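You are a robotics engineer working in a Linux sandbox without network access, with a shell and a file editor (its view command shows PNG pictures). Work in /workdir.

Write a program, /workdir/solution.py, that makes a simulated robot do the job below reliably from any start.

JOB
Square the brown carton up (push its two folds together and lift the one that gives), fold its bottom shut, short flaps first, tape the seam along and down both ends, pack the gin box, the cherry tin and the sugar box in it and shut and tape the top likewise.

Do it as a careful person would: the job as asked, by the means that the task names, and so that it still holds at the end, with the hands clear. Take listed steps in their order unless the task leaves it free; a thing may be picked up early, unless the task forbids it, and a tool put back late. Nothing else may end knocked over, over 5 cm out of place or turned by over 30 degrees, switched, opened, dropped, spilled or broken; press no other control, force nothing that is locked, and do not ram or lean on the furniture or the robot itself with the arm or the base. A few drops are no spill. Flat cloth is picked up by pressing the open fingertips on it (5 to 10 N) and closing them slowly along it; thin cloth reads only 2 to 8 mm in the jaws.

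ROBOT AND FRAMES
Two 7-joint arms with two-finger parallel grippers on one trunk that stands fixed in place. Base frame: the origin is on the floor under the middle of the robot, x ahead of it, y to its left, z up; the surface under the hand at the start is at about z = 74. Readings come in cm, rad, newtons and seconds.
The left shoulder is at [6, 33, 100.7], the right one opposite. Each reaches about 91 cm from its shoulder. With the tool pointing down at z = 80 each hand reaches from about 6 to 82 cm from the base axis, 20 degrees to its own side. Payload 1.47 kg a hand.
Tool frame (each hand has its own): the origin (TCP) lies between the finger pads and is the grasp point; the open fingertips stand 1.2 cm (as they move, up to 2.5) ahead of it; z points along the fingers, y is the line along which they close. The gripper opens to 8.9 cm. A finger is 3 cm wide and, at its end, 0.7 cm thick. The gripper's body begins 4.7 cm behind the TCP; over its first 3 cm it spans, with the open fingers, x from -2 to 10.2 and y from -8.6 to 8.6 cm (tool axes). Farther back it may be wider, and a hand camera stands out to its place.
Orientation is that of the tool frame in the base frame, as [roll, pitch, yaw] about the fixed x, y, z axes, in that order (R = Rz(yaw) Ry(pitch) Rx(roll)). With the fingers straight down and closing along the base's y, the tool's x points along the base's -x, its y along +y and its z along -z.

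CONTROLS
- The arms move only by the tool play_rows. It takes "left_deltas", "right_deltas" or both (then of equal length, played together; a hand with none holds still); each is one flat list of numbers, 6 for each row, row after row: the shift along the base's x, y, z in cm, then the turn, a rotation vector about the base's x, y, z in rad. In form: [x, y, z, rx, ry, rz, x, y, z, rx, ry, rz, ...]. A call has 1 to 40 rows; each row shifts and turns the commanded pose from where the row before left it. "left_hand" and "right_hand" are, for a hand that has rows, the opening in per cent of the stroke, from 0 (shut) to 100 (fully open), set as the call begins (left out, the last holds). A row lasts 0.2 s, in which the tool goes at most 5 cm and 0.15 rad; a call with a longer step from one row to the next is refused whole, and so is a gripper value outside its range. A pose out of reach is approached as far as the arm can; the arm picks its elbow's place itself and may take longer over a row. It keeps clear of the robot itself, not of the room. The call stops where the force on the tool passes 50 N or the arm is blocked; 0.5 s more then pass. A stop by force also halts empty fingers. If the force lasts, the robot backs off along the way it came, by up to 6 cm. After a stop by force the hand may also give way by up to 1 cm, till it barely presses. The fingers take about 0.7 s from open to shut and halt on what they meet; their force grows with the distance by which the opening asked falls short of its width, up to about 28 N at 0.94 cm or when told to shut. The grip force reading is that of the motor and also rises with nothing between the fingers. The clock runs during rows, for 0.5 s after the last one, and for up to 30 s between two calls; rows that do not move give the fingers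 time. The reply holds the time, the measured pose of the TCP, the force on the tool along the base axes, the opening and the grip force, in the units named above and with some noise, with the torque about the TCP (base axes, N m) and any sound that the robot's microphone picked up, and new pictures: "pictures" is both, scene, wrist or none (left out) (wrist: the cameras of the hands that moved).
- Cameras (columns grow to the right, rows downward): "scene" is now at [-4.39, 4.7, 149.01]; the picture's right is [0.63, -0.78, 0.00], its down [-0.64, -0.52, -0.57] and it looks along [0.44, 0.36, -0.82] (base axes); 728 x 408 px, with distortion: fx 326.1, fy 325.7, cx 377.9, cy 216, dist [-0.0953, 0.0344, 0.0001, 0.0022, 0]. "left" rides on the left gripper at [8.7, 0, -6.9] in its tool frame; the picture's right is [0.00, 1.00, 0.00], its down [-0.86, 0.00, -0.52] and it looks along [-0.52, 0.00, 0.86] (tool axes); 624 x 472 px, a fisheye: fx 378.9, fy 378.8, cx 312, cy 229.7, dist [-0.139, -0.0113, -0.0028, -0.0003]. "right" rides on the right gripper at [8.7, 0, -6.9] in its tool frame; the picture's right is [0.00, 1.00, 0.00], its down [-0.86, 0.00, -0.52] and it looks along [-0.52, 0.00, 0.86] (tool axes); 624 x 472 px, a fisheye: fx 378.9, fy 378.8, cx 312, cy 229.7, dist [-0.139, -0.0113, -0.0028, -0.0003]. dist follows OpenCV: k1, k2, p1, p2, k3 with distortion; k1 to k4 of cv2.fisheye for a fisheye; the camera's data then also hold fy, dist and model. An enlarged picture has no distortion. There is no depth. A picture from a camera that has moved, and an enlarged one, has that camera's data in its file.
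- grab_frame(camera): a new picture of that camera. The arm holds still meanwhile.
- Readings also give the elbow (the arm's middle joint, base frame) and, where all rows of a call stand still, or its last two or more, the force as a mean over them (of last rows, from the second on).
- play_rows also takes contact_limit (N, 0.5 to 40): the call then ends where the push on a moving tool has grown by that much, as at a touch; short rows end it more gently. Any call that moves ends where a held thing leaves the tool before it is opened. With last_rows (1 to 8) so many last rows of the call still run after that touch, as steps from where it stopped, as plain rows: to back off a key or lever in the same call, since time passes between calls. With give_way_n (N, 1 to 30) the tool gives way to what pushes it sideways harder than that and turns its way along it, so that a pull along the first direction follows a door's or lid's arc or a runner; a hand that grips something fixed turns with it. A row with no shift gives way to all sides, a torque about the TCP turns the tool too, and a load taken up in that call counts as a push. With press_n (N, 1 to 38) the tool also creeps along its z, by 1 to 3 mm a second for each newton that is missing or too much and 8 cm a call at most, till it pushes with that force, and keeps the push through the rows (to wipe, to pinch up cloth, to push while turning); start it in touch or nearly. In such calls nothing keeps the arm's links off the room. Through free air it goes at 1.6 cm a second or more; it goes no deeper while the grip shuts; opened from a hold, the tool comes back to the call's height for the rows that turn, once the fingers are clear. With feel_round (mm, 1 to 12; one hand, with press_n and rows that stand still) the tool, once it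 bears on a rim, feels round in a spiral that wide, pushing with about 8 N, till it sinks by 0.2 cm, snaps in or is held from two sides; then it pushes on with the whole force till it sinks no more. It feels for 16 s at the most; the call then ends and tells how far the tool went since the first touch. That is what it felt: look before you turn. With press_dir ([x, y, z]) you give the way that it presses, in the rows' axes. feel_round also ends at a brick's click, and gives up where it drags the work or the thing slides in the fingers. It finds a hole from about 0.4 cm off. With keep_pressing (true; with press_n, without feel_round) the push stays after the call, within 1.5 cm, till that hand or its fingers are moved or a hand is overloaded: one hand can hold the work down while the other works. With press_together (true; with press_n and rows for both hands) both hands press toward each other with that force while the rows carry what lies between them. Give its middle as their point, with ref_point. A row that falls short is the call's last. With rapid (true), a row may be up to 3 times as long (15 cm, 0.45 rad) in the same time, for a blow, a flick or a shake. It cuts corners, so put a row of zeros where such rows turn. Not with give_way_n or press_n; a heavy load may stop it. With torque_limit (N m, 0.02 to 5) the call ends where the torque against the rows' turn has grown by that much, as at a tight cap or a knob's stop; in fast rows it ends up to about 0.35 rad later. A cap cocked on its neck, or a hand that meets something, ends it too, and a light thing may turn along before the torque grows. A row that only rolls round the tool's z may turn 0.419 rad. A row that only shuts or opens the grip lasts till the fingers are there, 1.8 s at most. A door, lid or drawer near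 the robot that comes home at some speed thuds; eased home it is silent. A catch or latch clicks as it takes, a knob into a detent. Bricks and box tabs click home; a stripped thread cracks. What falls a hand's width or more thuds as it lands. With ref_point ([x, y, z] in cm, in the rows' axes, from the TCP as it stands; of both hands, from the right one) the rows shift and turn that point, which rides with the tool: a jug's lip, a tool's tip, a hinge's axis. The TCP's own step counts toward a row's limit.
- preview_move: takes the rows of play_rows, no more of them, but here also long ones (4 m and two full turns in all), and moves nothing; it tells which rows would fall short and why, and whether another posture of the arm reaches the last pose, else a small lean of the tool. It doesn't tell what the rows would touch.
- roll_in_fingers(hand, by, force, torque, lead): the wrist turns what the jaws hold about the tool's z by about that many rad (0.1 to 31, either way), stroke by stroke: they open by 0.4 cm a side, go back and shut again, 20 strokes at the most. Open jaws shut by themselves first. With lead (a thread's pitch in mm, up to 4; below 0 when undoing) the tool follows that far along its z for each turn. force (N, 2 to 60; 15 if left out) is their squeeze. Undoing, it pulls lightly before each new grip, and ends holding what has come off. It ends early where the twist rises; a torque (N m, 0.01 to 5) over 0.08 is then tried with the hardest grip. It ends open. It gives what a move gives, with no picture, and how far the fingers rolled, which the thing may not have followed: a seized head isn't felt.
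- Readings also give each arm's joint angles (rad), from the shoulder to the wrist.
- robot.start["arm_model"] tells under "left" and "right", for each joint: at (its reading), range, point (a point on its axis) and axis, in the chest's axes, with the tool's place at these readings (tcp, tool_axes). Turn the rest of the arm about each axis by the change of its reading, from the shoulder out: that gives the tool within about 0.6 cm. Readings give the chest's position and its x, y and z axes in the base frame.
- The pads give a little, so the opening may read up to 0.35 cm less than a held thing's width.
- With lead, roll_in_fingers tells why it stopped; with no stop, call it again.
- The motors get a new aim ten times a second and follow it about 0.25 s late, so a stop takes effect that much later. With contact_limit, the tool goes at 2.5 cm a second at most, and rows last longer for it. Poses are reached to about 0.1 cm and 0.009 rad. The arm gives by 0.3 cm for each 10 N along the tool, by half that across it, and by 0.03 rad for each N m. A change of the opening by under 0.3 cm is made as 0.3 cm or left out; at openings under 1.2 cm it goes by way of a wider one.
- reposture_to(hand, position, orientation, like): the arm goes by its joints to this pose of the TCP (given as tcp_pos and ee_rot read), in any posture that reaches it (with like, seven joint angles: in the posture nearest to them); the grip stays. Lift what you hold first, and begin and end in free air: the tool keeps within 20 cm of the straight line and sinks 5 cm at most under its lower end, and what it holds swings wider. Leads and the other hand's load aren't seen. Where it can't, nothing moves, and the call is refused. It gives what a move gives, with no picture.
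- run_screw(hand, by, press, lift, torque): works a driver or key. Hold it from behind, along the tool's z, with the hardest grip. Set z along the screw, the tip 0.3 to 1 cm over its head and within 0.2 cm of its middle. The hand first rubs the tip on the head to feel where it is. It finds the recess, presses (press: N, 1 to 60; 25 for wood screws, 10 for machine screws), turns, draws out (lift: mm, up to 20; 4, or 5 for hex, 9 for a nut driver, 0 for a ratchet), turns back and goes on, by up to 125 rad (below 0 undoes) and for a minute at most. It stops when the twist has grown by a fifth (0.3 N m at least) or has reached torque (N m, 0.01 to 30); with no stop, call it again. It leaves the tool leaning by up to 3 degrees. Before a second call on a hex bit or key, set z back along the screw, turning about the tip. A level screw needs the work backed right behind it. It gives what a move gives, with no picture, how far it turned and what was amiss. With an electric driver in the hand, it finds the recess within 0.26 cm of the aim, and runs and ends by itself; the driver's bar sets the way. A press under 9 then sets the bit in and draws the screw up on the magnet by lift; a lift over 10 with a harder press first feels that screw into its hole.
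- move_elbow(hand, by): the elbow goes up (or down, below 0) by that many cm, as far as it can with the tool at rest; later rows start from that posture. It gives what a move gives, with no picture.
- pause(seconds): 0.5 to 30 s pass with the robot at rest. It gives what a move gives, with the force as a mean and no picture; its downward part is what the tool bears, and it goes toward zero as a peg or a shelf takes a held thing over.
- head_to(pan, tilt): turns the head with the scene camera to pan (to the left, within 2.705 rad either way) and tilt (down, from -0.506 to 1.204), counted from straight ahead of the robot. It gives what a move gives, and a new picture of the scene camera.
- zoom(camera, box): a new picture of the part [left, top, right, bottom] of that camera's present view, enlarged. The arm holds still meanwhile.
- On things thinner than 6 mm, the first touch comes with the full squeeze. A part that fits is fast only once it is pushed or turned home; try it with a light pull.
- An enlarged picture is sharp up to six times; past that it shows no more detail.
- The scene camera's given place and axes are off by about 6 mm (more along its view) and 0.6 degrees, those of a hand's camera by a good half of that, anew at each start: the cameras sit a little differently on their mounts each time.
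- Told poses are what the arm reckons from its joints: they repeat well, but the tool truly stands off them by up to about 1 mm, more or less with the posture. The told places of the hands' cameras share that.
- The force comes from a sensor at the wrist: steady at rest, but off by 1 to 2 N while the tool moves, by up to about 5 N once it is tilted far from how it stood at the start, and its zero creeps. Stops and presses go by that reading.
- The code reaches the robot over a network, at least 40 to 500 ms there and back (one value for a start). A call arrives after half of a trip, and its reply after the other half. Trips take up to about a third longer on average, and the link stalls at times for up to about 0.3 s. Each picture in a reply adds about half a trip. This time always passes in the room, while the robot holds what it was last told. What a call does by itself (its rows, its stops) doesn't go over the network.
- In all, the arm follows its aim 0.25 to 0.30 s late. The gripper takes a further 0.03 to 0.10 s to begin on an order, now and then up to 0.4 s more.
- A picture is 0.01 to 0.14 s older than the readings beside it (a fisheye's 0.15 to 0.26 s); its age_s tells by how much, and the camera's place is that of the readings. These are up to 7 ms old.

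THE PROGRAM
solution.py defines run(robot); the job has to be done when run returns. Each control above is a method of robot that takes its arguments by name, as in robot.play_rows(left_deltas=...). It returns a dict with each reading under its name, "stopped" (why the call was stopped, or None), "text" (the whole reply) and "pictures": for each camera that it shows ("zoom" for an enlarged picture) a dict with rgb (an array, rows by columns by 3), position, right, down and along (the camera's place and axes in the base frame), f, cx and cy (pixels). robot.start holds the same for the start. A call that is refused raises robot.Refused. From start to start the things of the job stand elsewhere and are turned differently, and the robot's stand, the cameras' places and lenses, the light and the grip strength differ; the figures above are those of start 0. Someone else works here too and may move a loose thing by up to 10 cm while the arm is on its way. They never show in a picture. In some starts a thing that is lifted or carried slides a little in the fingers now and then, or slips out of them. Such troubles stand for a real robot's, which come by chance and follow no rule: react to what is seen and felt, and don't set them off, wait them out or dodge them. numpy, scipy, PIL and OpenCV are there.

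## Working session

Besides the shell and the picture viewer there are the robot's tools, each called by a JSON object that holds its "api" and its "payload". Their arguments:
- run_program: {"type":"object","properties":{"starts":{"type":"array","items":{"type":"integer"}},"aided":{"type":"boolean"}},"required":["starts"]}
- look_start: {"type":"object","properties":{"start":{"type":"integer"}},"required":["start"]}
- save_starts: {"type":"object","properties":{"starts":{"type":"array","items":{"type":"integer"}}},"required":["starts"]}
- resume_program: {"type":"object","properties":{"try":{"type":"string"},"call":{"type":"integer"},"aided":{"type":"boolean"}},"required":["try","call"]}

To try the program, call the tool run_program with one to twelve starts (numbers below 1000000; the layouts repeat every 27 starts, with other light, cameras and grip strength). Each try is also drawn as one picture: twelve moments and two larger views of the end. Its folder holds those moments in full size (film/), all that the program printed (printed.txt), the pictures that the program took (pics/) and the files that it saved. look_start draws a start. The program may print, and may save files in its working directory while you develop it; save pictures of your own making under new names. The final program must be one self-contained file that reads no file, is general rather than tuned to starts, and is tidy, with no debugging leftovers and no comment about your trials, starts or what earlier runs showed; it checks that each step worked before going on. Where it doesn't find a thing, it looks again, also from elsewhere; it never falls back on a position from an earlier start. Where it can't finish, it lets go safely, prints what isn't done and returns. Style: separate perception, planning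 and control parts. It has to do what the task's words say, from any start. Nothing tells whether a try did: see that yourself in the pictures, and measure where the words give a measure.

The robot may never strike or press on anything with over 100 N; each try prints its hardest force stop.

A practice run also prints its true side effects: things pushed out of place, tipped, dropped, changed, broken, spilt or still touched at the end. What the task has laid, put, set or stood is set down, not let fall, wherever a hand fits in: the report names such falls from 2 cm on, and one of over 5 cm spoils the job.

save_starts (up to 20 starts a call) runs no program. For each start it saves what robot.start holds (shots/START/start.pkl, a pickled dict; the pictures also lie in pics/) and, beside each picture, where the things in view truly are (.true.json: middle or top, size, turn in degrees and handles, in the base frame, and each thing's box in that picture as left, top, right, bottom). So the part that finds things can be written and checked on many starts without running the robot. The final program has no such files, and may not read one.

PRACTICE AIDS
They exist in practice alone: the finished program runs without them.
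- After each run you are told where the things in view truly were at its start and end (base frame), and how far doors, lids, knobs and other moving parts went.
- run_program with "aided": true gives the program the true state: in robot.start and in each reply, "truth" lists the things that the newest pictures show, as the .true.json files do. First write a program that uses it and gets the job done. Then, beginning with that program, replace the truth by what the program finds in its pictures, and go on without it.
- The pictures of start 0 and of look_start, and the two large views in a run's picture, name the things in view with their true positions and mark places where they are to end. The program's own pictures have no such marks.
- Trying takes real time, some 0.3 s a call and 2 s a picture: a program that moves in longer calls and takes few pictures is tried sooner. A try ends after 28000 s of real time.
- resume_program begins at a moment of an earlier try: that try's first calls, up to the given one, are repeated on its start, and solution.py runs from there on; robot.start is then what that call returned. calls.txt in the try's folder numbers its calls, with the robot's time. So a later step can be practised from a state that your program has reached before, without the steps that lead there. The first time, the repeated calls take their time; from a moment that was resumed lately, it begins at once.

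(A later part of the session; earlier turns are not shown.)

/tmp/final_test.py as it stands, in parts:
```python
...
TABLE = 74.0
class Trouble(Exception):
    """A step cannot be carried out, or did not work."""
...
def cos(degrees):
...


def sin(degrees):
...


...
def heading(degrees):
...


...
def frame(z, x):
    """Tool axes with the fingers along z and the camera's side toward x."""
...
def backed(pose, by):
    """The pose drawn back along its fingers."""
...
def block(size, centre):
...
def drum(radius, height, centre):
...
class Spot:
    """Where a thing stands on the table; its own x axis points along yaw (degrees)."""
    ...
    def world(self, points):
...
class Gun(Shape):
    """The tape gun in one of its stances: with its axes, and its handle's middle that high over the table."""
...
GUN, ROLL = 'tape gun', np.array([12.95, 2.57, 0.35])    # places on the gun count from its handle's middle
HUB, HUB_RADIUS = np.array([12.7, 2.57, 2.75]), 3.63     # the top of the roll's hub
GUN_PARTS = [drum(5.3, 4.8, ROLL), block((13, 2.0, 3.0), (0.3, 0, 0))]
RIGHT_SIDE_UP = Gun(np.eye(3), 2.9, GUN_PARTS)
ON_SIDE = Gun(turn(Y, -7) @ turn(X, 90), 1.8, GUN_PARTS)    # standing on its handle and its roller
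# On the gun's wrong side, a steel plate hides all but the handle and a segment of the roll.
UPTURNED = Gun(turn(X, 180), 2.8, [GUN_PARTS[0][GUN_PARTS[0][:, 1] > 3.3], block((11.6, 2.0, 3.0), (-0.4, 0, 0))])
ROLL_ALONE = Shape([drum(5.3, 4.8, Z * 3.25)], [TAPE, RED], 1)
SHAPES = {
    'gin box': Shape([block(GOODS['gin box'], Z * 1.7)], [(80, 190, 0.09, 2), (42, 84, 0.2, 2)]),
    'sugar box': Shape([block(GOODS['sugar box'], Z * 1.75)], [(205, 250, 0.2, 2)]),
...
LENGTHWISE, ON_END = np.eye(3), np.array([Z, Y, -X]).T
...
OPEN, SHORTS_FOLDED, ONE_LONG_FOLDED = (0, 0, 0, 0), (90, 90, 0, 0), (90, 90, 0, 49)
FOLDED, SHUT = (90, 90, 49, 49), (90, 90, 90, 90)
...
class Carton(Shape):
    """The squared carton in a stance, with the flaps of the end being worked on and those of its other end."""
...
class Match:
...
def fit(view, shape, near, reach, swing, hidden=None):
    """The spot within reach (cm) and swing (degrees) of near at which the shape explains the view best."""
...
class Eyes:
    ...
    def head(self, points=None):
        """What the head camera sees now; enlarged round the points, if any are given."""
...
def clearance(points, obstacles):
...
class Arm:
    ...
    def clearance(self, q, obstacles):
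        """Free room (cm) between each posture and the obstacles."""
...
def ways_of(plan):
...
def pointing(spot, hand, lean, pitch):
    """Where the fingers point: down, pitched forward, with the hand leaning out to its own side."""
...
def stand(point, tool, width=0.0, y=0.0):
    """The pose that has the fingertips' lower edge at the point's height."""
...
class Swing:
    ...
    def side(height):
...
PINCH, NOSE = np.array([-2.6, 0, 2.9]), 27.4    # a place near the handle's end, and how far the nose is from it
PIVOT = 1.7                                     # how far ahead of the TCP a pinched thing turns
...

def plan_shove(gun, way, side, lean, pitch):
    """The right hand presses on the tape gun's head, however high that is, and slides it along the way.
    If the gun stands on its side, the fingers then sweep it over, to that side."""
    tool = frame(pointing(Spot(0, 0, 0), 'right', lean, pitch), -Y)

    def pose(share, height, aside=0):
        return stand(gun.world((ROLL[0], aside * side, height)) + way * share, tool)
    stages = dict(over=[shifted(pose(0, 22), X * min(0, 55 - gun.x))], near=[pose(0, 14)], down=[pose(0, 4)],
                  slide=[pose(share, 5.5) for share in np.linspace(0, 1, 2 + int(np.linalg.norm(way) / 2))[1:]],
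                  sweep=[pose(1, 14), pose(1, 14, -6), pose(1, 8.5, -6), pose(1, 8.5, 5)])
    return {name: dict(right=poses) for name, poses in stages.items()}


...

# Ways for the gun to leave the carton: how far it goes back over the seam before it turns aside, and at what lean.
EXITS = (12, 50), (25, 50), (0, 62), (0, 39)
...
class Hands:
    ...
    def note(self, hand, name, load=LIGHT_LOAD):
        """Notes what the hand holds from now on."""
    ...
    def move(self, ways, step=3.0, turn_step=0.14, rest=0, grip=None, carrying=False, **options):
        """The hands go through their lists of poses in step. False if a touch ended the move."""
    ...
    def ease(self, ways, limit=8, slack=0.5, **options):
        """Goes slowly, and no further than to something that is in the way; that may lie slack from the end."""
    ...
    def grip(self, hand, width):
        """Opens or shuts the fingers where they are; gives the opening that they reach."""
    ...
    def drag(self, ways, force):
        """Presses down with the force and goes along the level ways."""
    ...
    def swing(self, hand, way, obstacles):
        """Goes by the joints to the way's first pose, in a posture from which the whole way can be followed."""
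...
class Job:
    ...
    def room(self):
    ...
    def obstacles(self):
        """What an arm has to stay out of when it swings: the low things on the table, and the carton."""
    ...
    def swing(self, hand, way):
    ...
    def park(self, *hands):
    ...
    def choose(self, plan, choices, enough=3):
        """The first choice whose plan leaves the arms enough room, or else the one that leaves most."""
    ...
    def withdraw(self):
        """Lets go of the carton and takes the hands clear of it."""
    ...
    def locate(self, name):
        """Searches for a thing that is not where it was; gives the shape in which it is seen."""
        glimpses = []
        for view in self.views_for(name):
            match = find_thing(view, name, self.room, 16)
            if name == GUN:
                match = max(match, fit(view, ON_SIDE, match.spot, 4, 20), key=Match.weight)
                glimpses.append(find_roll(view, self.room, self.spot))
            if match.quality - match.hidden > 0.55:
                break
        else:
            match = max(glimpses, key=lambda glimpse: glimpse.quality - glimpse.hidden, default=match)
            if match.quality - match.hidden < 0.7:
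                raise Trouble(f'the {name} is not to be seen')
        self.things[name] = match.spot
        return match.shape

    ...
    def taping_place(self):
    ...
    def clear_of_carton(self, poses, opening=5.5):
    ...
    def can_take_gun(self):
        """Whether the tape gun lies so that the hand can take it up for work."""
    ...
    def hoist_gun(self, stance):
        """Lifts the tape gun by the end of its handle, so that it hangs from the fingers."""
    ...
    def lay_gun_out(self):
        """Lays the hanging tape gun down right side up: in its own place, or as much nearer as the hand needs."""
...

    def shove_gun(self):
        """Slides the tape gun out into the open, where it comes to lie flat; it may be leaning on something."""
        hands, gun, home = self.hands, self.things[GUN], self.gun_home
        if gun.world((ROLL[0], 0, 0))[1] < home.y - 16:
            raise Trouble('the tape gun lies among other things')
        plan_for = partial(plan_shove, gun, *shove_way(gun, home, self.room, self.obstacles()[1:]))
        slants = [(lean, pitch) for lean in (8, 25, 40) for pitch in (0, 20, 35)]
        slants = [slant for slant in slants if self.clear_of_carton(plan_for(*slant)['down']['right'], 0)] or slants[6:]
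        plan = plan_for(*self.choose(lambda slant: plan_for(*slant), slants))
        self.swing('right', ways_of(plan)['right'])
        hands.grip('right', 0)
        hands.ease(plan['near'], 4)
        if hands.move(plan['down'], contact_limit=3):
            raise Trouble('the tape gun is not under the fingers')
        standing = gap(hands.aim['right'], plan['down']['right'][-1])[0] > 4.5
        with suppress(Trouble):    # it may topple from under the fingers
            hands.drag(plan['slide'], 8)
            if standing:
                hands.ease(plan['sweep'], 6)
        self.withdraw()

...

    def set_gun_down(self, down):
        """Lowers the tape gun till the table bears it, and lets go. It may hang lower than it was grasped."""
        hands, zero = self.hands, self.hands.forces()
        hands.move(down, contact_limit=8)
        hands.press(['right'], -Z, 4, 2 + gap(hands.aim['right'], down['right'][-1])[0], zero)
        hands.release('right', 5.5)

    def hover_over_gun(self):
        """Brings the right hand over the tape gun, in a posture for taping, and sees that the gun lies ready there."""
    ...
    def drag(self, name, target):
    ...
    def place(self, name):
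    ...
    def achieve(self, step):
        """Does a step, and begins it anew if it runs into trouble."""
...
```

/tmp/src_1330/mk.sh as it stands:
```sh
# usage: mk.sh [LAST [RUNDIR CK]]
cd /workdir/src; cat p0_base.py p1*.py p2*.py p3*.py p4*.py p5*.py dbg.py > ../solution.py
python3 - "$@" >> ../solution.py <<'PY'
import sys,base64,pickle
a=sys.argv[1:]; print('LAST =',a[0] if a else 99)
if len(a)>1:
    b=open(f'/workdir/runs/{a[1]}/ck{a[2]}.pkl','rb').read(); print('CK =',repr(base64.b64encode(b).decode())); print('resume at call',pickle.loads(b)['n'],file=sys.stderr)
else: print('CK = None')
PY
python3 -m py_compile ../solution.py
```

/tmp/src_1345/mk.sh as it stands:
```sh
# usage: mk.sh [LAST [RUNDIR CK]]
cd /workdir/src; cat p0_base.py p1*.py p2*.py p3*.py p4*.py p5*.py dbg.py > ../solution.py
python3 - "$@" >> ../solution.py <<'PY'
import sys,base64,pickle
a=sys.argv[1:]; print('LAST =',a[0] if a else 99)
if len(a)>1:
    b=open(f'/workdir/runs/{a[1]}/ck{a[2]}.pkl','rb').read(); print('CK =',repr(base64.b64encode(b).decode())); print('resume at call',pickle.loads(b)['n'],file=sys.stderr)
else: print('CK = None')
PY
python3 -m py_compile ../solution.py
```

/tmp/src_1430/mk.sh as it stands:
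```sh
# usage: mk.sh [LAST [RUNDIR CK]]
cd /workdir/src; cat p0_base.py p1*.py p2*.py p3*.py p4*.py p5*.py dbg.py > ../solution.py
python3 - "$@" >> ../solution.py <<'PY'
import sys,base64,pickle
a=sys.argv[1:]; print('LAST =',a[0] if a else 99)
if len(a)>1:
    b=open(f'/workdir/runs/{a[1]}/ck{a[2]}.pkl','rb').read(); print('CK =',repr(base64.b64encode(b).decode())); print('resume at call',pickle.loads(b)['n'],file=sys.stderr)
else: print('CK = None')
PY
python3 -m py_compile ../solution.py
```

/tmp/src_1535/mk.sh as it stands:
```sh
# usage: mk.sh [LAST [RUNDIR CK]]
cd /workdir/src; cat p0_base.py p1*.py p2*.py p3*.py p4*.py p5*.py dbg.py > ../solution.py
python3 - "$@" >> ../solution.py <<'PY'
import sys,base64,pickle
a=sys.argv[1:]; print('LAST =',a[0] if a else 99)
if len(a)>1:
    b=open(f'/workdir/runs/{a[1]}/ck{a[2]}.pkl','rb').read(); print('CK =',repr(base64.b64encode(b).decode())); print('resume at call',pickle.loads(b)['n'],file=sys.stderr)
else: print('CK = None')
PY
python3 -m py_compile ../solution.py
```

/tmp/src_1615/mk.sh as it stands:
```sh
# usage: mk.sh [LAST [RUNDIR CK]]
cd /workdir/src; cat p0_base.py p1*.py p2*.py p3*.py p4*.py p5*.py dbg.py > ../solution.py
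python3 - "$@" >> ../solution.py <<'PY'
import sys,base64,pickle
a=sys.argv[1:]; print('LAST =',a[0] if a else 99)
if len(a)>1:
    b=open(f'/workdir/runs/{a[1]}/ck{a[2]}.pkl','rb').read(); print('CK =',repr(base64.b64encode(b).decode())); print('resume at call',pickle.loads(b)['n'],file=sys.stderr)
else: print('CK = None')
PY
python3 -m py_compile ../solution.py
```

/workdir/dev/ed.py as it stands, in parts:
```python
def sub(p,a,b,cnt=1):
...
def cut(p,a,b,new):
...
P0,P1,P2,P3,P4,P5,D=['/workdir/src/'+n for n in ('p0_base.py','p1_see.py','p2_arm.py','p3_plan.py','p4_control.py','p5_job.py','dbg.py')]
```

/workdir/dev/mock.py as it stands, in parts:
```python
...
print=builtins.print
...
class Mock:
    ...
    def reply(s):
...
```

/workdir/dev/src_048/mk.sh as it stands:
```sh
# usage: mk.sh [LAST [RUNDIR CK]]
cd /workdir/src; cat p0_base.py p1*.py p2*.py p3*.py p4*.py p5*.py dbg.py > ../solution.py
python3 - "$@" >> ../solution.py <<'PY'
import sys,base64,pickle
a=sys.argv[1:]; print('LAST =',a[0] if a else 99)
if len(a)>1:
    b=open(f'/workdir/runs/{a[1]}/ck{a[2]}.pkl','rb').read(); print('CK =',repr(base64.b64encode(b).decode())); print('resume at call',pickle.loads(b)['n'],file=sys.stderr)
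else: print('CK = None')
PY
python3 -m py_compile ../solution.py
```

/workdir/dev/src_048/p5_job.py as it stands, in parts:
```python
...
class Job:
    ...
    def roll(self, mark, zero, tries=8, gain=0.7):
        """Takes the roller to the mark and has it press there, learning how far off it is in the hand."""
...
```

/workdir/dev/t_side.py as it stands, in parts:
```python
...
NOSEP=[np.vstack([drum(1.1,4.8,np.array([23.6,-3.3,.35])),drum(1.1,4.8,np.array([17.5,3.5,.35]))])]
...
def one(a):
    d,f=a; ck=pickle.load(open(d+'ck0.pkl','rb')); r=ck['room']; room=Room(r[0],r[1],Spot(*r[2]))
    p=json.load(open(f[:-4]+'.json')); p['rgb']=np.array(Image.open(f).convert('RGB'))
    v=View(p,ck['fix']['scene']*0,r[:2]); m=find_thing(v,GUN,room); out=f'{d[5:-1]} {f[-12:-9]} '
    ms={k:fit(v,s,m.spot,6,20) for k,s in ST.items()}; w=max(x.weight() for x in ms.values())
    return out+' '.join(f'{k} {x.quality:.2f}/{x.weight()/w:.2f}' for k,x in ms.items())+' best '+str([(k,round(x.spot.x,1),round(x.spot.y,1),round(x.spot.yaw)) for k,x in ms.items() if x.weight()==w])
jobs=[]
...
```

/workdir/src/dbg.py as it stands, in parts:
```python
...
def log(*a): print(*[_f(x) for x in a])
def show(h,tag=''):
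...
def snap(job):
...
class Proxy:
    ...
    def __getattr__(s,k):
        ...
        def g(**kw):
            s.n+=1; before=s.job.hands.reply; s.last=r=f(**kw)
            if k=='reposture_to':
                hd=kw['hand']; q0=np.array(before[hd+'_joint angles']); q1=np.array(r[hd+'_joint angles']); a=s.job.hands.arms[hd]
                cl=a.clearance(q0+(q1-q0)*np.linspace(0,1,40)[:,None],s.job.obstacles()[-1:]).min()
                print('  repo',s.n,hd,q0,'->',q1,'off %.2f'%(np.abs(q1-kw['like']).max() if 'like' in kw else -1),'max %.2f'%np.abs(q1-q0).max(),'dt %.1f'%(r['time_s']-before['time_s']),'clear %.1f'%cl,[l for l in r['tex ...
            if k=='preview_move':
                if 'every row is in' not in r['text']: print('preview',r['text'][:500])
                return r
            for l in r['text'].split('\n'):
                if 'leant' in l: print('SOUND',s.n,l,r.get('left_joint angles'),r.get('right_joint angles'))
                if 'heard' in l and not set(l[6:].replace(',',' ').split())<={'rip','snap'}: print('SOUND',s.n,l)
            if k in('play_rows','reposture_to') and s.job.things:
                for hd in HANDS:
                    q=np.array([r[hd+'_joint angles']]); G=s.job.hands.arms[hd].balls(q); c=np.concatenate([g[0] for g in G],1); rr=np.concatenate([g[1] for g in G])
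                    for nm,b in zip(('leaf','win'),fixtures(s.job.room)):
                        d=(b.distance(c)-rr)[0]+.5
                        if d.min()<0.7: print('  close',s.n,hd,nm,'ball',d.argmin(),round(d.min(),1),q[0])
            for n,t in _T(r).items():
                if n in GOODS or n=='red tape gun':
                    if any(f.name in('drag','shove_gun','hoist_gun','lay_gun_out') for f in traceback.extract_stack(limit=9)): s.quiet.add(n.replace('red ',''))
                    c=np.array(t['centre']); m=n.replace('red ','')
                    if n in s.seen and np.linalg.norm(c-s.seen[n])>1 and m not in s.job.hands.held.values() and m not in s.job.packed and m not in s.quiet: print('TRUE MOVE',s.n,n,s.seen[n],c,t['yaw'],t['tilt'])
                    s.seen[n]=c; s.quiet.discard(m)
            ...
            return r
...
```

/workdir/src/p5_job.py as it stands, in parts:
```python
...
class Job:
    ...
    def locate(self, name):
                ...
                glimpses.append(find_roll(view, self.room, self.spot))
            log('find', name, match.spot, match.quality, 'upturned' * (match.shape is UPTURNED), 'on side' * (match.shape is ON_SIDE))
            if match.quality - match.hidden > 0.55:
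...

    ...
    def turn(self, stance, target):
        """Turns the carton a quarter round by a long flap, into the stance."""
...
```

```bash
cd /workdir && time python3 dev/t_side.py 085_start126:239,273,329 084_start17:130,148,186 084_start26:141 083_start17:160,181,219 083_start21:161,218,279,297 083_start22:170,334,365 083_start15:169,232 083_start0:166,217 083_start14:164 084_start9:135 2>&1 | cut -c1-200
```

```text
085_start126 239 flat 0.47/0.15 up 0.66/0.50 side 0.79/0.78 sideN 0.79/0.78 roll 0.77/0.74 rollN 0.85/1.00 best [('rollN', np.float64(39.8), np.float64(-6.2), -19)]
085_start126 273 flat 0.46/0.17 up 0.67/0.44 side 0.81/0.67 sideN 0.82/0.76 roll 0.75/0.66 rollN 0.86/1.00 best [('rollN', np.float64(30.6), np.float64(-2.6), -22)]
085_start126 329 flat 0.47/0.16 up 0.69/0.40 side 0.81/0.66 sideN 0.82/0.68 roll 0.79/0.63 rollN 0.92/1.00 best [('rollN', np.float64(28.3), np.float64(-1.2), -10)]
084_start17 130 flat 0.41/-0.15 up 0.83/1.00 side 0.56/0.27 sideN 0.56/0.25 roll 0.48/0.15 rollN 0.40/-0.10 best [('up', np.float64(49.2), np.float64(-28.2), 2)]
084_start17 148 flat 0.39/-0.24 up 0.79/1.00 side 0.53/0.20 sideN 0.54/0.16 roll 0.46/0.08 rollN 0.40/-0.18 best [('up', np.float64(49.1), np.float64(-28.0), 2)]
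084_start17 186 flat 0.29/-0.58 up 0.79/1.00 side 0.40/-0.19 sideN 0.39/-0.24 roll 0.36/-0.27 rollN 0.27/-1.09 best [('up', np.float64(47.0), np.float64(-18.0), 2)]
084_start26 141 flat 0.48/0.14 up 0.86/1.00 side 0.60/0.54 sideN 0.61/0.54 roll 0.56/0.46 rollN 0.42/-0.03 best [('up', np.float64(44.2), np.float64(-24.0), -9)]
083_start17 160 flat 0.55/0.41 up 0.75/1.00 side 0.78/0.99 sideN 0.73/0.86 roll 0.68/0.76 rollN 0.41/0.08 best [('up', np.float64(49.7), np.float64(-27.5), 20)]
083_start17 181 flat 0.56/0.36 up 0.83/1.00 side 0.74/0.71 sideN 0.68/0.55 roll 0.64/0.50 rollN 0.47/-0.04 best [('up', np.float64(48.8), np.float64(-24.1), 39)]
083_start17 219 flat 0.56/0.36 up 0.82/1.00 side 0.74/0.71 sideN 0.68/0.55 roll 0.64/0.51 rollN 0.48/-0.05 best [('up', np.float64(48.0), np.float64(-23.0), 41)]
083_start21 161 flat 0.35/-0.60 up 0.71/1.00 side 0.34/-0.37 sideN 0.29/-0.55 roll 0.33/-0.67 rollN 0.25/-0.73 best [('up', np.float64(38.9), np.float64(-24.0), 18)]
083_start21 218 flat 0.37/-0.29 up 0.96/1.00 side 0.46/-0.08 sideN 0.40/-0.30 roll 0.50/-0.01 rollN 0.36/-0.60 best [('up', np.float64(35.7), np.float64(-3.3), -34)]
083_start21 279 flat 0.47/0.22 up 0.68/0.41 side 0.80/0.67 sideN 0.82/0.68 roll 0.79/0.64 rollN 0.92/1.00 best [('rollN', np.float64(31.8), np.float64(-2.4), -6)]
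083_start21 297 flat 0.47/0.16 up 0.69/0.41 side 0.81/0.67 sideN 0.83/0.69 roll 0.80/0.64 rollN 0.92/1.00 best [('rollN', np.float64(30.5), np.float64(-2.6), -10)]
083_start22 170 flat 0.96/1.00 up 0.72/0.58 side 0.79/0.71 sideN 0.64/0.41 roll 0.89/0.89 rollN 0.68/0.44 best [('flat', np.float64(56.9), np.float64(-34.4), 26)]
083_start22 334 flat 0.61/0.48 up 0.61/0.44 side 0.80/0.71 sideN 0.77/0.66 roll 0.81/0.77 rollN 0.88/1.00 best [('rollN', np.float64(41.5), np.float64(-25.0), -1)]
083_start22 365 flat 0.70/0.63 up 0.60/0.50 side 0.79/0.72 sideN 0.71/0.64 roll 0.77/0.76 rollN 0.88/1.00 best [('rollN', np.float64(38.9), np.float64(-16.3), 23)]
083_start15 169 flat 0.48/0.10 up 0.86/1.00 side 0.59/0.49 sideN 0.61/0.50 roll 0.54/0.41 rollN 0.38/-0.00 best [('up', np.float64(61.0), np.float64(-26.6), -4)]
083_start15 232 flat 0.26/-1.07 up 0.75/1.00 side 0.43/-0.12 sideN 0.43/-0.15 roll 0.40/-0.20 rollN 0.42/-0.50 best [('up', np.float64(49.6), np.float64(-21.0), -6)]
083_start0 166 flat 0.33/-0.67 up 0.69/1.00 side 0.39/-0.38 sideN 0.36/-0.76 roll 0.31/-0.69 rollN 0.29/-1.76 best [('up', np.float64(40.7), np.float64(-20.2), 23)]
083_start0 217 flat 0.34/-0.54 up 0.68/1.00 side 0.40/-0.29 sideN 0.39/-0.54 roll 0.33/-0.59 rollN 0.24/-1.51 best [('up', np.float64(48.6), np.float64(-20.1), 23)]
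083_start14 164 flat 0.42/-0.29 up 0.62/1.00 side 0.51/0.20 sideN 0.44/-0.16 roll 0.45/-0.40 rollN 0.34/-0.91 best [('up', np.float64(57.3), np.float64(-25.4), 37)]
084_start9 135 flat 0.93/1.00 up 0.62/0.51 side 0.74/0.75 sideN 0.65/0.56 roll 0.84/0.90 rollN 0.64/0.46 best [('flat', np.float64(68.4), np.float64(-34.5), 11)]
real	0m17.467s
user	0m28.533s
sys	0m1.619s
```

```bash
cd /workdir && python3 - <<'E'
s=open('dev/t_side.py').read()
a=s.index("ST={"); b=s.index("\n",a)
s=s[:a]+"""G0=GUN_PARTS[0]; A=turn(Y,-7)@turn(X,90); H=block((11.6,2.0,3.0),(-0.4,0,0))
ST={'flat':RIGHT_SIDE_UP,'up':UPTURNED,'side':ON_SIDE,'S33':Gun(A,1.8,[G0[G0[:,1]>3.3],H]),'S2':Gun(A,1.8,[G0[G0[:,1]>2],H]),'S45':Gun(A,1.8,[G0[G0[:,1]>4.5],H]),'rollN':Gun(turn(Y,-20.4)@turn(X,-90),3.2,GUN_PARTS+NOSEP)}"""+s[b:]
s=s.replace("round(x.spot.x,1),round(x.spot.y,1)","round(float(x.spot.x),1),round(float(x.spot.y),1)")
open('dev/t_side.py','w').write(s)
E
python3 dev/t_side.py 085_start126:239 084_start17:130,186 084_start26:141 083_start17:160,181,219,256,293,328 083_start21:161,218 083_start15:169,232 083_start0:166 2>&1 | cut -c1-200; P=runs/083_start17/pics; python3 dev/mont.py pics/a.png 3 480 $P/181_zoom.png runs/084_start17/pics/130_zoom.png runs/084_start26/pics/141_zoom.png
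```

```text
085_start126 239 flat 0.47/0.15 up 0.66/0.50 side 0.79/0.78 S33 0.76/0.73 S2 0.80/0.80 S45 0.76/0.65 rollN 0.85/1.00 best [('rollN', 39.8, -6.2, -19)]
084_start17 130 flat 0.41/-0.15 up 0.83/1.00 side 0.56/0.27 S33 0.64/0.54 S2 0.61/0.47 S45 0.70/0.62 rollN 0.40/-0.10 best [('up', 49.2, -28.2, 2)]
084_start17 186 flat 0.29/-0.58 up 0.79/1.00 side 0.40/-0.19 S33 0.47/0.09 S2 0.46/-0.00 S45 0.47/0.17 rollN 0.27/-1.09 best [('up', 47.0, -18.0, 2)]
084_start26 141 flat 0.48/0.14 up 0.86/1.00 side 0.60/0.54 S33 0.63/0.56 S2 0.61/0.56 S45 0.66/0.55 rollN 0.42/-0.03 best [('up', 44.2, -24.0, -9)]
083_start17 160 flat 0.55/0.32 up 0.75/0.77 side 0.78/0.77 S33 0.88/0.97 S2 0.89/1.00 S45 0.82/0.81 rollN 0.41/0.06 best [('S2', 49.8, -28.2, 14)]
083_start17 181 flat 0.56/0.31 up 0.83/0.87 side 0.74/0.62 S33 0.91/1.00 S2 0.89/0.95 S45 0.83/0.83 rollN 0.47/-0.04 best [('S33', 48.9, -24.9, 40)]
083_start17 219 flat 0.56/0.31 up 0.82/0.87 side 0.74/0.61 S33 0.91/1.00 S2 0.89/0.95 S45 0.83/0.84 rollN 0.48/-0.04 best [('S33', 48.2, -23.8, 42)]
083_start17 256 flat 0.55/0.31 up 0.81/0.87 side 0.75/0.65 S33 0.90/1.00 S2 0.88/0.97 S45 0.80/0.82 rollN 0.45/0.05 best [('S33', 50.7, -23.3, 37)]
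083_start17 293 flat 0.56/0.31 up 0.78/0.85 side 0.75/0.69 S33 0.88/1.00 S2 0.88/0.99 S45 0.81/0.82 rollN 0.50/0.13 best [('S33', 51.6, -24.3, 30)]
083_start17 328 flat 0.55/0.31 up 0.79/0.85 side 0.75/0.68 S33 0.89/1.00 S2 0.88/0.98 S45 0.80/0.82 rollN 0.48/0.01 best [('S33', 49.5, -25.9, 31)]
083_start21 161 flat 0.35/-0.60 up 0.71/1.00 side 0.34/-0.37 S33 0.54/0.28 S2 0.47/0.01 S45 0.58/0.52 rollN 0.25/-0.73 best [('up', 38.9, -24.0, 18)]
083_start21 218 flat 0.37/-0.29 up 0.96/1.00 side 0.46/-0.08 S33 0.43/-0.00 S2 0.43/-0.03 S45 0.42/0.04 rollN 0.36/-0.60 best [('up', 35.7, -3.3, -34)]
083_start15 169 flat 0.48/0.10 up 0.86/1.00 side 0.59/0.49 S33 0.64/0.58 S2 0.61/0.55 S45 0.68/0.60 rollN 0.38/-0.00 best [('up', 61.0, -26.6, -4)]
083_start15 232 flat 0.26/-1.07 up 0.75/1.00 side 0.43/-0.12 S33 0.49/0.10 S2 0.45/-0.07 S45 0.56/0.34 rollN 0.42/-0.50 best [('up', 49.6, -21.0, -6)]
083_start0 166 flat 0.33/-0.67 up 0.69/1.00 side 0.39/-0.38 S33 0.54/0.35 S2 0.49/0.04 S45 0.59/0.63 rollN 0.29/-1.76 best [('up', 40.7, -20.2, 23)]
```

View /workdir/pics/a.png

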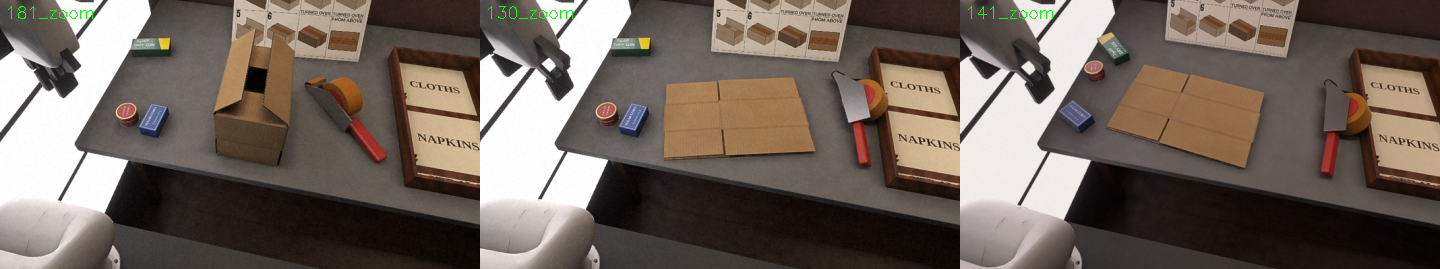

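```bash
cd /workdir && python3 - <<'E'
exec(open('/workdir/dev/ed.py').read())
cut(P1,"GUN_PARTS = [drum(5.3","ROLL_ALONE = ",'''GUN_PARTS = [drum(5.3, 4.8, ROLL), block((13, 2.0, 3.0), (0.3, 0, 0))]
LEAD = np.vstack([drum(1.1, 4.8, place) for place in ((17.5, 3.5, 0.35), (23.6, -3.3, 0.35))])    # tape to the roller
# On the gun's wrong side, a steel plate hides all but the handle and a segment of the roll.
WRONG_SIDE_PARTS = [GUN_PARTS[0][GUN_PARTS[0][:, 1] > 3.3], block((11.6, 2.0, 3.0), (-0.4, 0, 0))]
RIGHT_SIDE_UP, UPTURNED = Gun(np.eye(3), 2.9, GUN_PARTS), Gun(turn(X, 180), 2.8, WRONG_SIDE_PARTS)
ON_EDGE = (Gun(turn(Y, -7) @ turn(X, 90), 1.8, WRONG_SIDE_PARTS),        # standing on its handle and its roller
           Gun(turn(Y, -20) @ turn(X, -90), 3.2, GUN_PARTS + [LEAD]))    # standing on its handle and its roll
''')
cut(P3,"def plan_shove(","# Ways for the gun to leave the carton",'''SLANTS = [(lean, pitch) for lean in (8, 25, 40) for pitch in (0, 20, 35)]    # for pushing the gun about


def at_gun_head(gun, slant, height, shift):
    """The pose that has the right hand's fingertips at that height, shifted from the middle of the tape gun's head."""
    return stand(gun.world((ROLL[0], 0, height)) + shift, frame(pointing(Spot(0, 0, 0), 'right', *slant), -Y))


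def plan_topple(gun, side, slant):
    """The right hand sweeps the tape gun, which stands on edge, over to that side."""
    pose, start = partial(at_gun_head, gun, slant), gun.across * side * -6.5
    stages = dict(over=[pose(24, start + X * min(0, 55 - gun.x))], down=[pose(18, start), pose(8.5, start)],
                  sweep=[pose(8.5, gun.across * side * 5)])
    return {name: dict(right=poses) for name, poses in stages.items()}


def topple_sides(stance, gun, home, obstacles):
    """The sides to which the tape gun has room to fall; first that on which it would lie right side up."""
    better = -stance.axes[1, 2]
    landings = {side: gun.world([(ROLL[0], 8 * side, 0)]) for side in (better, -better)}
    return [side for side, place in landings.items() if clearance(place, obstacles) > 4 and place[0, 1] > home.y - 11]


def plan_shove(gun, way, slant):
    """The right hand presses on the tape gun's head, however high that is, and slides it along the way."""
    pose, shares = partial(at_gun_head, gun, slant), np.linspace(0, 1, 2 + int(np.linalg.norm(way) / 2))[1:]
    stages = dict(over=[pose(22, X * min(0, 55 - gun.x))], near=[pose(17, 0)], down=[pose(4, 0)],
                  slide=[pose(5.5, way * share) for share in shares])
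    return {name: dict(right=poses) for name, poses in stages.items()}


def shove_way(gun, home, room, obstacles):
    """A way that takes the tape gun clear of the obstacles and toward the free side of its own place, within reach."""
    line = gun.world([PINCH, ROLL * X, PINCH + X * NOSE])
    target, free_now = home.world((ROLL[0], 4, 0)) - X * max(0, home.x - 50), clearance(line, obstacles)

    def worth(way):
        ends, scrape = line + way, clearance(line + way / 2, obstacles) - min(free_now, 3)
        outside = min(ends[:, 1].min() - home.y + 11, ends[1:, 0].min() - room.front - 3, 72 - ends[:2, 0].max(), 0)
        return min(clearance(ends, obstacles), 9) + 2 * min(scrape, outside) - 0.3 * np.linalg.norm(ends[1] - target)
    return max((heading(angle) * length for angle in range(0, 360, 20) for length in range(4, 21, 4)), key=worth)


''')
cut(P5,"    def shove_gun(self):","    def set_gun_down(",'''    def topple_gun(self, stance):
        """Sweeps the tape gun over if it stands on edge and there is room for that; tells whether it did."""
        hands, gun = self.hands, self.things[GUN]
        sides = topple_sides(stance, gun, self.gun_home, self.obstacles()[1:]) if stance in ON_EDGE else []
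        plans = [plan_topple(gun, side, slant) for side in sides for slant in SLANTS]
        plans = [plan for plan in plans if self.clear_of_carton(ways_of(plan)['right'], 0)]
        if not plans:
            return False
        plan = self.choose(lambda plan: plan, plans)
        log('topple', gun, sides, plan['sweep']['right'][0][0]); snap(self)
        self.swing('right', ways_of(plan)['right'])
        hands.grip('right', 0)
        hands.ease(plan['down'], 4)
        hands.move(plan['sweep'], contact_limit=6)
        self.withdraw()
        snap(self)
        return True

    def shove_gun(self):
        """Slides the tape gun out into the open; it may be leaning on something."""
        hands, gun, home = self.hands, self.things[GUN], self.gun_home
        if gun.world((ROLL[0], 0, 0))[1] < home.y - 16:
            raise Trouble('the tape gun lies among other things')
        plan_for = partial(plan_shove, gun, shove_way(gun, home, self.room, self.obstacles()[1:]))
        slants = [slant for slant in SLANTS if self.clear_of_carton(plan_for(slant)['down']['right'], 0)]
        plan = plan_for(self.choose(plan_for, slants or SLANTS[-3:]))
        log('shove', gun, plan_for.args[1], slants[:1]); snap(self)
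        self.swing('right', ways_of(plan)['right'])
        hands.grip('right', 0)
        hands.ease(plan['near'], 4)
        if hands.move(plan['down'], contact_limit=3):
            raise Trouble('the tape gun is not under the fingers')
        with suppress(Trouble):    # it may topple from under the fingers
            hands.drag(plan['slide'], 8)
        show(hands, 'shoved'); snap(self)
        self.withdraw()

    def set_gun_right(self, stance):
        """Lays the tape gun so that the hand can take it up for work."""
        lying = RIGHT_SIDE_UP, UPTURNED
        if stance not in lying or self.gun_misses > 1:
            self.gun_misses = min(self.gun_misses, 1)
            if not self.topple_gun(stance):
                self.shove_gun()
            stance = self.locate(GUN)
        if stance not in lying:
            raise Trouble('the tape gun does not lie flat in the open')
        if stance is UPTURNED or not self.can_take_gun():
            self.hoist_gun(stance)
            self.lay_gun_out()

''')
sub(P5,"match = max(match, fit(view, ON_SIDE, match.spot, 4, 20), key=Match.weight)","match = max([match] + [fit(view, stance, match.spot, 8, 20) for stance in ON_EDGE], key=Match.weight)")
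sub(P5,"'on side' * (match.shape is ON_SIDE))","'on side' * (match.shape is ON_EDGE[0]), 'on roll' * (match.shape is ON_EDGE[1]))")
sub(D,"('drag','shove_gun',","('drag','shove_gun','topple_gun',")
E
grep -n "^def drum" -A4 src/p1_see.py; grep -n "ON_SIDE" src/*.py dev/mock.py; grep -n "^def clearance" -A4 src/*.py
cat > dev/exp_side.py <<'E'
def EXP(job):
    job.park(); hands=job.hands; home=job.gun_home; job.shape=Carton(LENGTHWISE,FOLDED,OPEN); job.spot=job.taping_place()
    def drop(): hands.move({'right':[hands.aim['right']]},grip=dict(right=5.5),rest=8)
    for k in range(2):
        print('== drop',k)
        try:
            job.hover_over_gun(); job.hoist_gun(RIGHT_SIDE_UP)
            # stand it on edge: hang it with the closing line fore and aft, then lay it backward with the hand
            s=(1,-1)[k]; x=min(home.x,50); nose=np.array([x+24,home.y+5,TABLE]); side=Y*s
            def pose(a,h):
                d=X*sin(a)-Z*cos(a); t=frame(X*sin(min(a,a))-Z*cos(a),side); return backed((nose-d*26+Z*h,t),PIVOT)
            way=[pose(0,10),pose(30,10),pose(60,8),pose(72,8),pose(72,-1)]
            job.swing('right',way); hands.move(dict(right=way[:-1]),step=2,turn_step=0.08); hands.move(dict(right=way[-1:]),contact_limit=3); show(hands,'dropping'); snap(job)
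            drop(); hands.move(dict(right=[backed(hands.aim['right'],6)]))
        except Trouble as t: print('While dropping',t); drop()
        hands.note('right',None); job.withdraw(); snap(job); print('== rescue',k,hands.reply['time_s'])
        job.achieve(job.return_gun); job.park(); snap(job); print('The gun is back',k,hands.reply['time_s'])
E
sh src/mk.sh; python3 src/final.py /tmp/final_test.py
```

```text
72:def drum(radius, height, centre):
73-    return np.array([centre + heading(a) * radius + Z * s * height / 2 for a in range(0, 360, 18) for s in (-1, 1)])
74-
75-
76-@dataclass
src/p2_arm.py:49:def clearance(points, obstacles):
src/p2_arm.py-50-    return min((bulk.distance(points).min() for bulk in obstacles), default=np.inf)
src/p2_arm.py-51-
src/p2_arm.py-52-
src/p2_arm.py-53-@dataclass
2406 lines; long: []
```

```bash
cd /workdir && sed -i 's/way=\[pose(0,10),pose(30,10),pose(60,8),pose(72,8),pose(72,-1)\]/way=[pose(0,10),pose(30,10),pose(62,8),pose(62,-5)]/; s/job.hover_over_gun(); job.hoist_gun/job.hoist_gun/' dev/exp_side.py && sh src/mk.sh 0 && cat dev/exp_side.py >> solution.py && python3 -m py_compile solution.py
```

```text
(no output)
```

{"api": "run_program", "payload": {"starts": [0,18,21,17], "aided": true}}

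```text
start 0: the program ran to its end; ended at 83 s after 44 calls; force stops 0; side effects: none; picture: runs/086_start0/film.png
truly, at the start (base frame, cm): brown carton middle [39.5, 23.5, 74.2], turned -70.0 degrees; gin box middle [53.4, 53.3, 75.7], turned -89.0 degrees; brown carton inside top [35.4, 21.9, 82.3], turned -70.0 degrees; cherry tin middle [39.7, 45.9, 76.0], turned -32.0 degrees; sugar box middle [62.4, 52.1, 75.7], turned -66.0 degrees; brown carton back wall middle [45.1, 8.5, 75.1], turned to 178.0 degrees (shut 90.0, open 0.0); brown carton back top flap middle [53.7, 11.7, 75.1], turned to 0.0 degrees (shut 90.0, open 0.0); brown carton back bottom flap middle [36.5, 5.3, 75.1], turned to 0.0 degrees (shut 90.0, open 0.0); brown carton left bottom flap middle [29.9, 24.2, 74.8], turned to 0.0 degrees (shut 90.0, open 0.0); brown carton left wall middle [38.1, 27.2, 74.8], turned to 2.0 degrees (shut 90.0, open 0.0); brown carton front top flap middle [48.1, 26.6, 74.2], turned to 0.0 degrees (shut 90.0, open 0.0); brown carton front bottom flap middle [31.0, 20.3, 74.2], turned to 0.0 degrees (shut 90.0, open 0.0); red tape gun middle [53.2, -12.4, 76.9], turned -11.0 degrees; brown carton left top flap middle [46.3, 30.3, 74.8], turned to 0.0 degrees (shut 90.0, open 0.0)
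truly, at the end (base frame, cm): brown carton middle [39.6, 23.6, 74.6], turned -70.0 degrees; gin box middle [53.4, 53.3, 75.7], turned -89.0 degrees; brown carton inside top [35.5, 21.8, 82.8], turned -70.0 degrees; cherry tin middle [39.7, 45.9, 76.0], turned -32.0 degrees; sugar box middle [62.4, 52.1, 75.7], turned -66.0 degrees; brown carton left bottom flap middle [30.0, 24.4, 75.4], turned to 0.1 degrees (shut 90.0, open 0.0); brown carton left wall middle [38.2, 27.4, 75.4], turned to 2.0 degrees (shut 90.0, open 0.0); brown carton front bottom flap middle [31.0, 20.5, 74.6], turned to -0.0 degrees (shut 90.0, open 0.0)
truly, parts that move: brown carton back wall turns from 90 (shut) to 0 (open) degrees: 178 at the start, 178 to 178 on the way, 178 at the end; brown carton back top flap turns from 90 (shut) to 0 (open) degrees: 0 at the start, 0 to 0.1 on the way, 0.1 at the end; brown carton back bottom flap turns from 90 (shut) to 0 (open) degrees: 0 at the start, 0 to 0.4 on the way, 0.4 at the end; brown carton left bottom flap turns from 90 (shut) to 0 (open) degrees: 0 at the start, 0 to 0.1 on the way, 0.1 at the end; brown carton left wall turns from 90 (shut) to 0 (open) degrees: 2 at the start, 2 to 2 on the way, 2 at the end; brown carton front top flap turns from 90 (shut) to 0 (open) degrees: 0 at the start, 0 to 0.4 on the way, 0.4 at the end; brown carton front bottom flap turns from 90 (shut) to 0 (open) degrees: 0 at the start, 0 to 0 on the way, -0 at the end; brown carton left top flap turns from 90 (shut) to 0 (open) degrees: 0 at the start, 0 to 0 on the way, 0 at the end
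While dropping the right arm has no posture for its next move
SOUND 33 heard: thud
FAILED exp
END after 0 survey call 44 real 112

start 18: the program ran to its end; ended at 84 s after 42 calls; force stops 0; side effects: none; picture: runs/086_start18/film.png
truly, at the start (base frame, cm): brown carton middle [37.8, 24.4, 74.2], turned -92.0 degrees; gin box middle [58.6, 54.4, 75.7], turned 1.0 degrees; brown carton inside top [33.4, 24.6, 82.3], turned -92.0 degrees; cherry tin middle [39.1, 51.5, 76.0], turned -19.0 degrees; sugar box middle [28.7, 46.4, 75.7], turned 6.0 degrees; brown carton left bottom flap middle [29.3, 28.8, 74.8], turned to 0.0 degrees (shut 90.0, open 0.0); brown carton left wall middle [38.0, 28.4, 74.8], turned to 2.0 degrees (shut 90.0, open 0.0); brown carton left top flap middle [46.7, 28.0, 74.8], turned to 0.0 degrees (shut 90.0, open 0.0); brown carton front bottom flap middle [28.7, 24.8, 74.2], turned to 0.0 degrees (shut 90.0, open 0.0); brown carton back wall middle [37.2, 8.4, 75.1], turned to 178.0 degrees (shut 90.0, open 0.0); brown carton back top flap middle [46.3, 8.0, 75.1], turned to 0.0 degrees (shut 90.0, open 0.0); brown carton back bottom flap middle [28.0, 8.8, 75.1], turned to 0.0 degrees (shut 90.0, open 0.0); brown carton front top flap middle [46.9, 24.0, 74.2], turned to 0.0 degrees (shut 90.0, open 0.0); red tape gun middle [47.4, -10.4, 76.9], turned -19.0 degrees; leaflet middle [75.3, 16.8, 87.3], turned -89.0 degrees
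truly, at the end (base frame, cm): gin box middle [58.6, 54.4, 75.7], turned 1.0 degrees; brown carton inside top [33.4, 28.4, 82.8], turned -92.0 degrees; cherry tin middle [39.1, 51.5, 76.0], turned -19.0 degrees; sugar box middle [28.7, 46.4, 75.7], turned 6.0 degrees; brown carton left bottom flap middle [29.3, 32.8, 75.4], turned to 0.2 degrees (shut 90.0, open 0.0); brown carton front bottom flap middle [28.7, 28.8, 74.6], turned to 0.1 degrees (shut 90.0, open 0.0); brown carton left wall middle [38.0, 32.5, 75.4], turned to 2.0 degrees (shut 90.0, open 0.0)
truly, parts that move: brown carton left bottom flap turns from 90 (shut) to 0 (open) degrees: 0 at the start, 0 to 0.2 on the way, 0.2 at the end; brown carton left wall turns from 90 (shut) to 0 (open) degrees: 2 at the start, 2 to 2 on the way, 2 at the end; brown carton left top flap turns from 90 (shut) to 0 (open) degrees: 0 at the start, -0.5 to 0 on the way, -0.5 at the end; brown carton front bottom flap turns from 90 (shut) to 0 (open) degrees: 0 at the start, 0 to 0.1 on the way, 0.1 at the end; brown carton back wall turns from 90 (shut) to 0 (open) degrees: 178 at the start, 178 to 178 on the way, 178 at the end; brown carton back top flap turns from 90 (shut) to 0 (open) degrees: 0 at the start, -0.4 to 0 on the way, -0.3 at the end; brown carton back bottom flap turns from 90 (shut) to 0 (open) degrees: 0 at the start, 0 to 0.4 on the way, 0.4 at the end; brown carton front top flap turns from 90 (shut) to 0 (open) degrees: 0 at the start, 0 to 0.8 on the way, 0.8 at the end
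While dropping the right arm has no posture for its next move
TRUE MOVE 38 red tape gun [40.9 -2.6 79.2] [39.3  1.5 79.6] -93.0 90
FAILED exp
END after 0 survey call 42 real 110

start 21: the program ran to its end; ended at 282 s after 151 calls; force stops 0; side effects: none; picture: runs/086_start21/film.png
truly, at the start (base frame, cm): brown carton middle [40.7, 19.7, 74.2], turned -98.0 degrees; gin box middle [62.6, 33.8, 75.7], turned -96.0 degrees; brown carton inside top [36.3, 20.3, 82.3], turned -98.0 degrees; cherry tin middle [50.6, 44.9, 76.0], turned -48.0 degrees; sugar box middle [39.5, 46.9, 75.7], turned -95.0 degrees; brown carton back top flap middle [47.6, 2.7, 75.1], turned to 0.0 degrees (shut 90.0, open 0.0); brown carton back wall middle [38.6, 3.9, 75.1], turned to 178.0 degrees (shut 90.0, open 0.0); red tape gun middle [52.9, -17.4, 76.9], turned 14.0 degrees; brown carton back bottom flap middle [29.5, 5.1, 75.1], turned to 0.0 degrees (shut 90.0, open 0.0); brown carton left wall middle [41.2, 23.7, 74.8], turned to 2.0 degrees (shut 90.0, open 0.0); brown carton front top flap middle [49.8, 18.5, 74.2], turned to 0.0 degrees (shut 90.0, open 0.0); brown carton left bottom flap middle [32.6, 24.9, 74.8], turned to 0.0 degrees (shut 90.0, open 0.0); brown carton left top flap middle [49.9, 22.5, 74.8], turned to 0.0 degrees (shut 90.0, open 0.0); brown carton front bottom flap middle [31.7, 20.9, 74.2], turned to 0.0 degrees (shut 90.0, open 0.0); leaflet middle [79.8, 17.4, 87.3], turned -87.0 degrees
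truly, at the end (base frame, cm): gin box middle [62.6, 33.8, 75.7], turned -96.0 degrees; brown carton inside top [36.4, 21.3, 82.3], turned -96.0 degrees; cherry tin middle [50.6, 44.9, 76.0], turned -48.0 degrees; sugar box middle [39.5, 46.9, 75.7], turned -95.0 degrees; brown carton left bottom flap middle [32.6, 25.8, 74.8], turned to 0.1 degrees (shut 90.0, open 0.0); brown carton front bottom flap middle [31.8, 21.8, 74.2], turned to 0.1 degrees (shut 90.0, open 0.0)
truly, parts that move: brown carton back top flap turns from 90 (shut) to 0 (open) degrees: 0 at the start, 0 to 0.1 on the way, 0.1 at the end; brown carton back wall turns from 90 (shut) to 0 (open) degrees: 178 at the start, 178 to 178 on the way, 178 at the end; brown carton back bottom flap turns from 90 (shut) to 0 (open) degrees: 0 at the start, 0 to 0.5 on the way, 0.4 at the end; brown carton left wall turns from 90 (shut) to 0 (open) degrees: 2 at the start, 2 to 2 on the way, 2 at the end; brown carton front top flap turns from 90 (shut) to 0 (open) degrees: 0 at the start, 0 to 0 on the way, 0 at the end; brown carton left bottom flap turns from 90 (shut) to 0 (open) degrees: 0 at the start, 0 to 0.1 on the way, 0.1 at the end; brown carton left top flap turns from 90 (shut) to 0 (open) degrees: 0 at the start, 0 to 0.1 on the way, 0.1 at the end; brown carton front bottom flap turns from 90 (shut) to 0 (open) degrees: 0 at the start, 0 to 0.1 on the way, 0.1 at the end
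While dropping the right arm has no posture for its next move
The posture was refused right [ 0.04 -0.94 -0.01  2.18 -0.01  1.9  -0.24] [ 0.4  -0.92  1.17  2.95  0.08  0.88  1.72]
The posture was refused right [ 1.1  -0.48  0.31  2.91 -0.7   1.08  2.33] [ 0.41 -0.92  1.17  2.96  0.08  0.88  1.72]
The gun is back 0 162.4
While dropping the right arm has no posture for its next move
SOUND 99 heard: thud
The gun has to swing [ 2.11 -1.15 -0.38  2.84 -0.94  1.95  2.24]
The gun is back 1 282.3
END after 0 survey call 151 real 368

start 17: the program ran to its end; ended at 99 s after 52 calls; force stops 0; side effects: none; picture: runs/086_start17/film.png
truly, at the start (base frame, cm): brown carton middle [50.8, 13.4, 74.2], turned -75.0 degrees; gin box middle [72.8, 44.0, 75.7], turned -76.0 degrees; brown carton inside top [46.5, 12.3, 82.3], turned -75.0 degrees; cherry tin middle [44.6, 40.4, 76.0], turned 12.0 degrees; sugar box middle [44.5, 32.6, 75.7], turned -3.0 degrees; brown carton back bottom flap middle [46.1, -4.4, 75.1], turned to 0.0 degrees (shut 90.0, open 0.0); brown carton front bottom flap middle [41.9, 11.0, 74.2], turned to 0.0 degrees (shut 90.0, open 0.0); brown carton back wall middle [54.9, -2.0, 75.1], turned to 178.0 degrees (shut 90.0, open 0.0); brown carton left bottom flap middle [41.3, 15.0, 74.8], turned to 0.0 degrees (shut 90.0, open 0.0); brown carton left wall middle [49.7, 17.3, 74.8], turned to 2.0 degrees (shut 90.0, open 0.0); brown carton back top flap middle [63.8, 0.4, 75.1], turned to 0.0 degrees (shut 90.0, open 0.0); brown carton front top flap middle [59.6, 15.8, 74.2], turned to 0.0 degrees (shut 90.0, open 0.0); brown carton left top flap middle [58.2, 19.6, 74.8], turned to 0.0 degrees (shut 90.0, open 0.0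); red tape gun middle [58.6, -20.3, 76.9], turned 3.0 degrees
truly, at the end (base frame, cm): gin box middle [72.8, 44.0, 75.7], turned -76.0 degrees; brown carton inside top [46.5, 12.0, 82.8], turned -75.0 degrees; cherry tin middle [44.6, 40.4, 76.0], turned 12.0 degrees; sugar box middle [44.5, 32.6, 75.7], turned -3.0 degrees
truly, parts that move: brown carton back bottom flap turns from 90 (shut) to 0 (open) degrees: 0 at the start, 0 to 0.4 on the way, 0.4 at the end; brown carton front bottom flap turns from 90 (shut) to 0 (open) degrees: 0 at the start, 0 to 0.4 on the way, 0.4 at the end; brown carton back wall turns from 90 (shut) to 0 (open) degrees: 178 at the start, 178 to 178 on the way, 178 at the end; brown carton left bottom flap turns from 90 (shut) to 0 (open) degrees: 0 at the start, 0 to 0 on the way, 0 at the end; brown carton left wall turns from 90 (shut) to 0 (open) degrees: 2 at the start, 2 to 2 on the way, 2 at the end; brown carton back top flap turns from 90 (shut) to 0 (open) degrees: 0 at the start, 0 to 0 on the way, 0 at the end; brown carton front top flap turns from 90 (shut) to 0 (open) degrees: 0 at the start, 0 to 0 on the way, 0 at the end; brown carton left top flap turns from 90 (shut) to 0 (open) degrees: 0 at the start, 0 to 0 on the way, -0 at the end
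While dropping the right arm has no posture for its next move
SOUND 33 heard: thud
Beginning a step anew: there is no getting at the handle of the tape gun.
FAILED exp
END after 0 survey call 52 real 137
```

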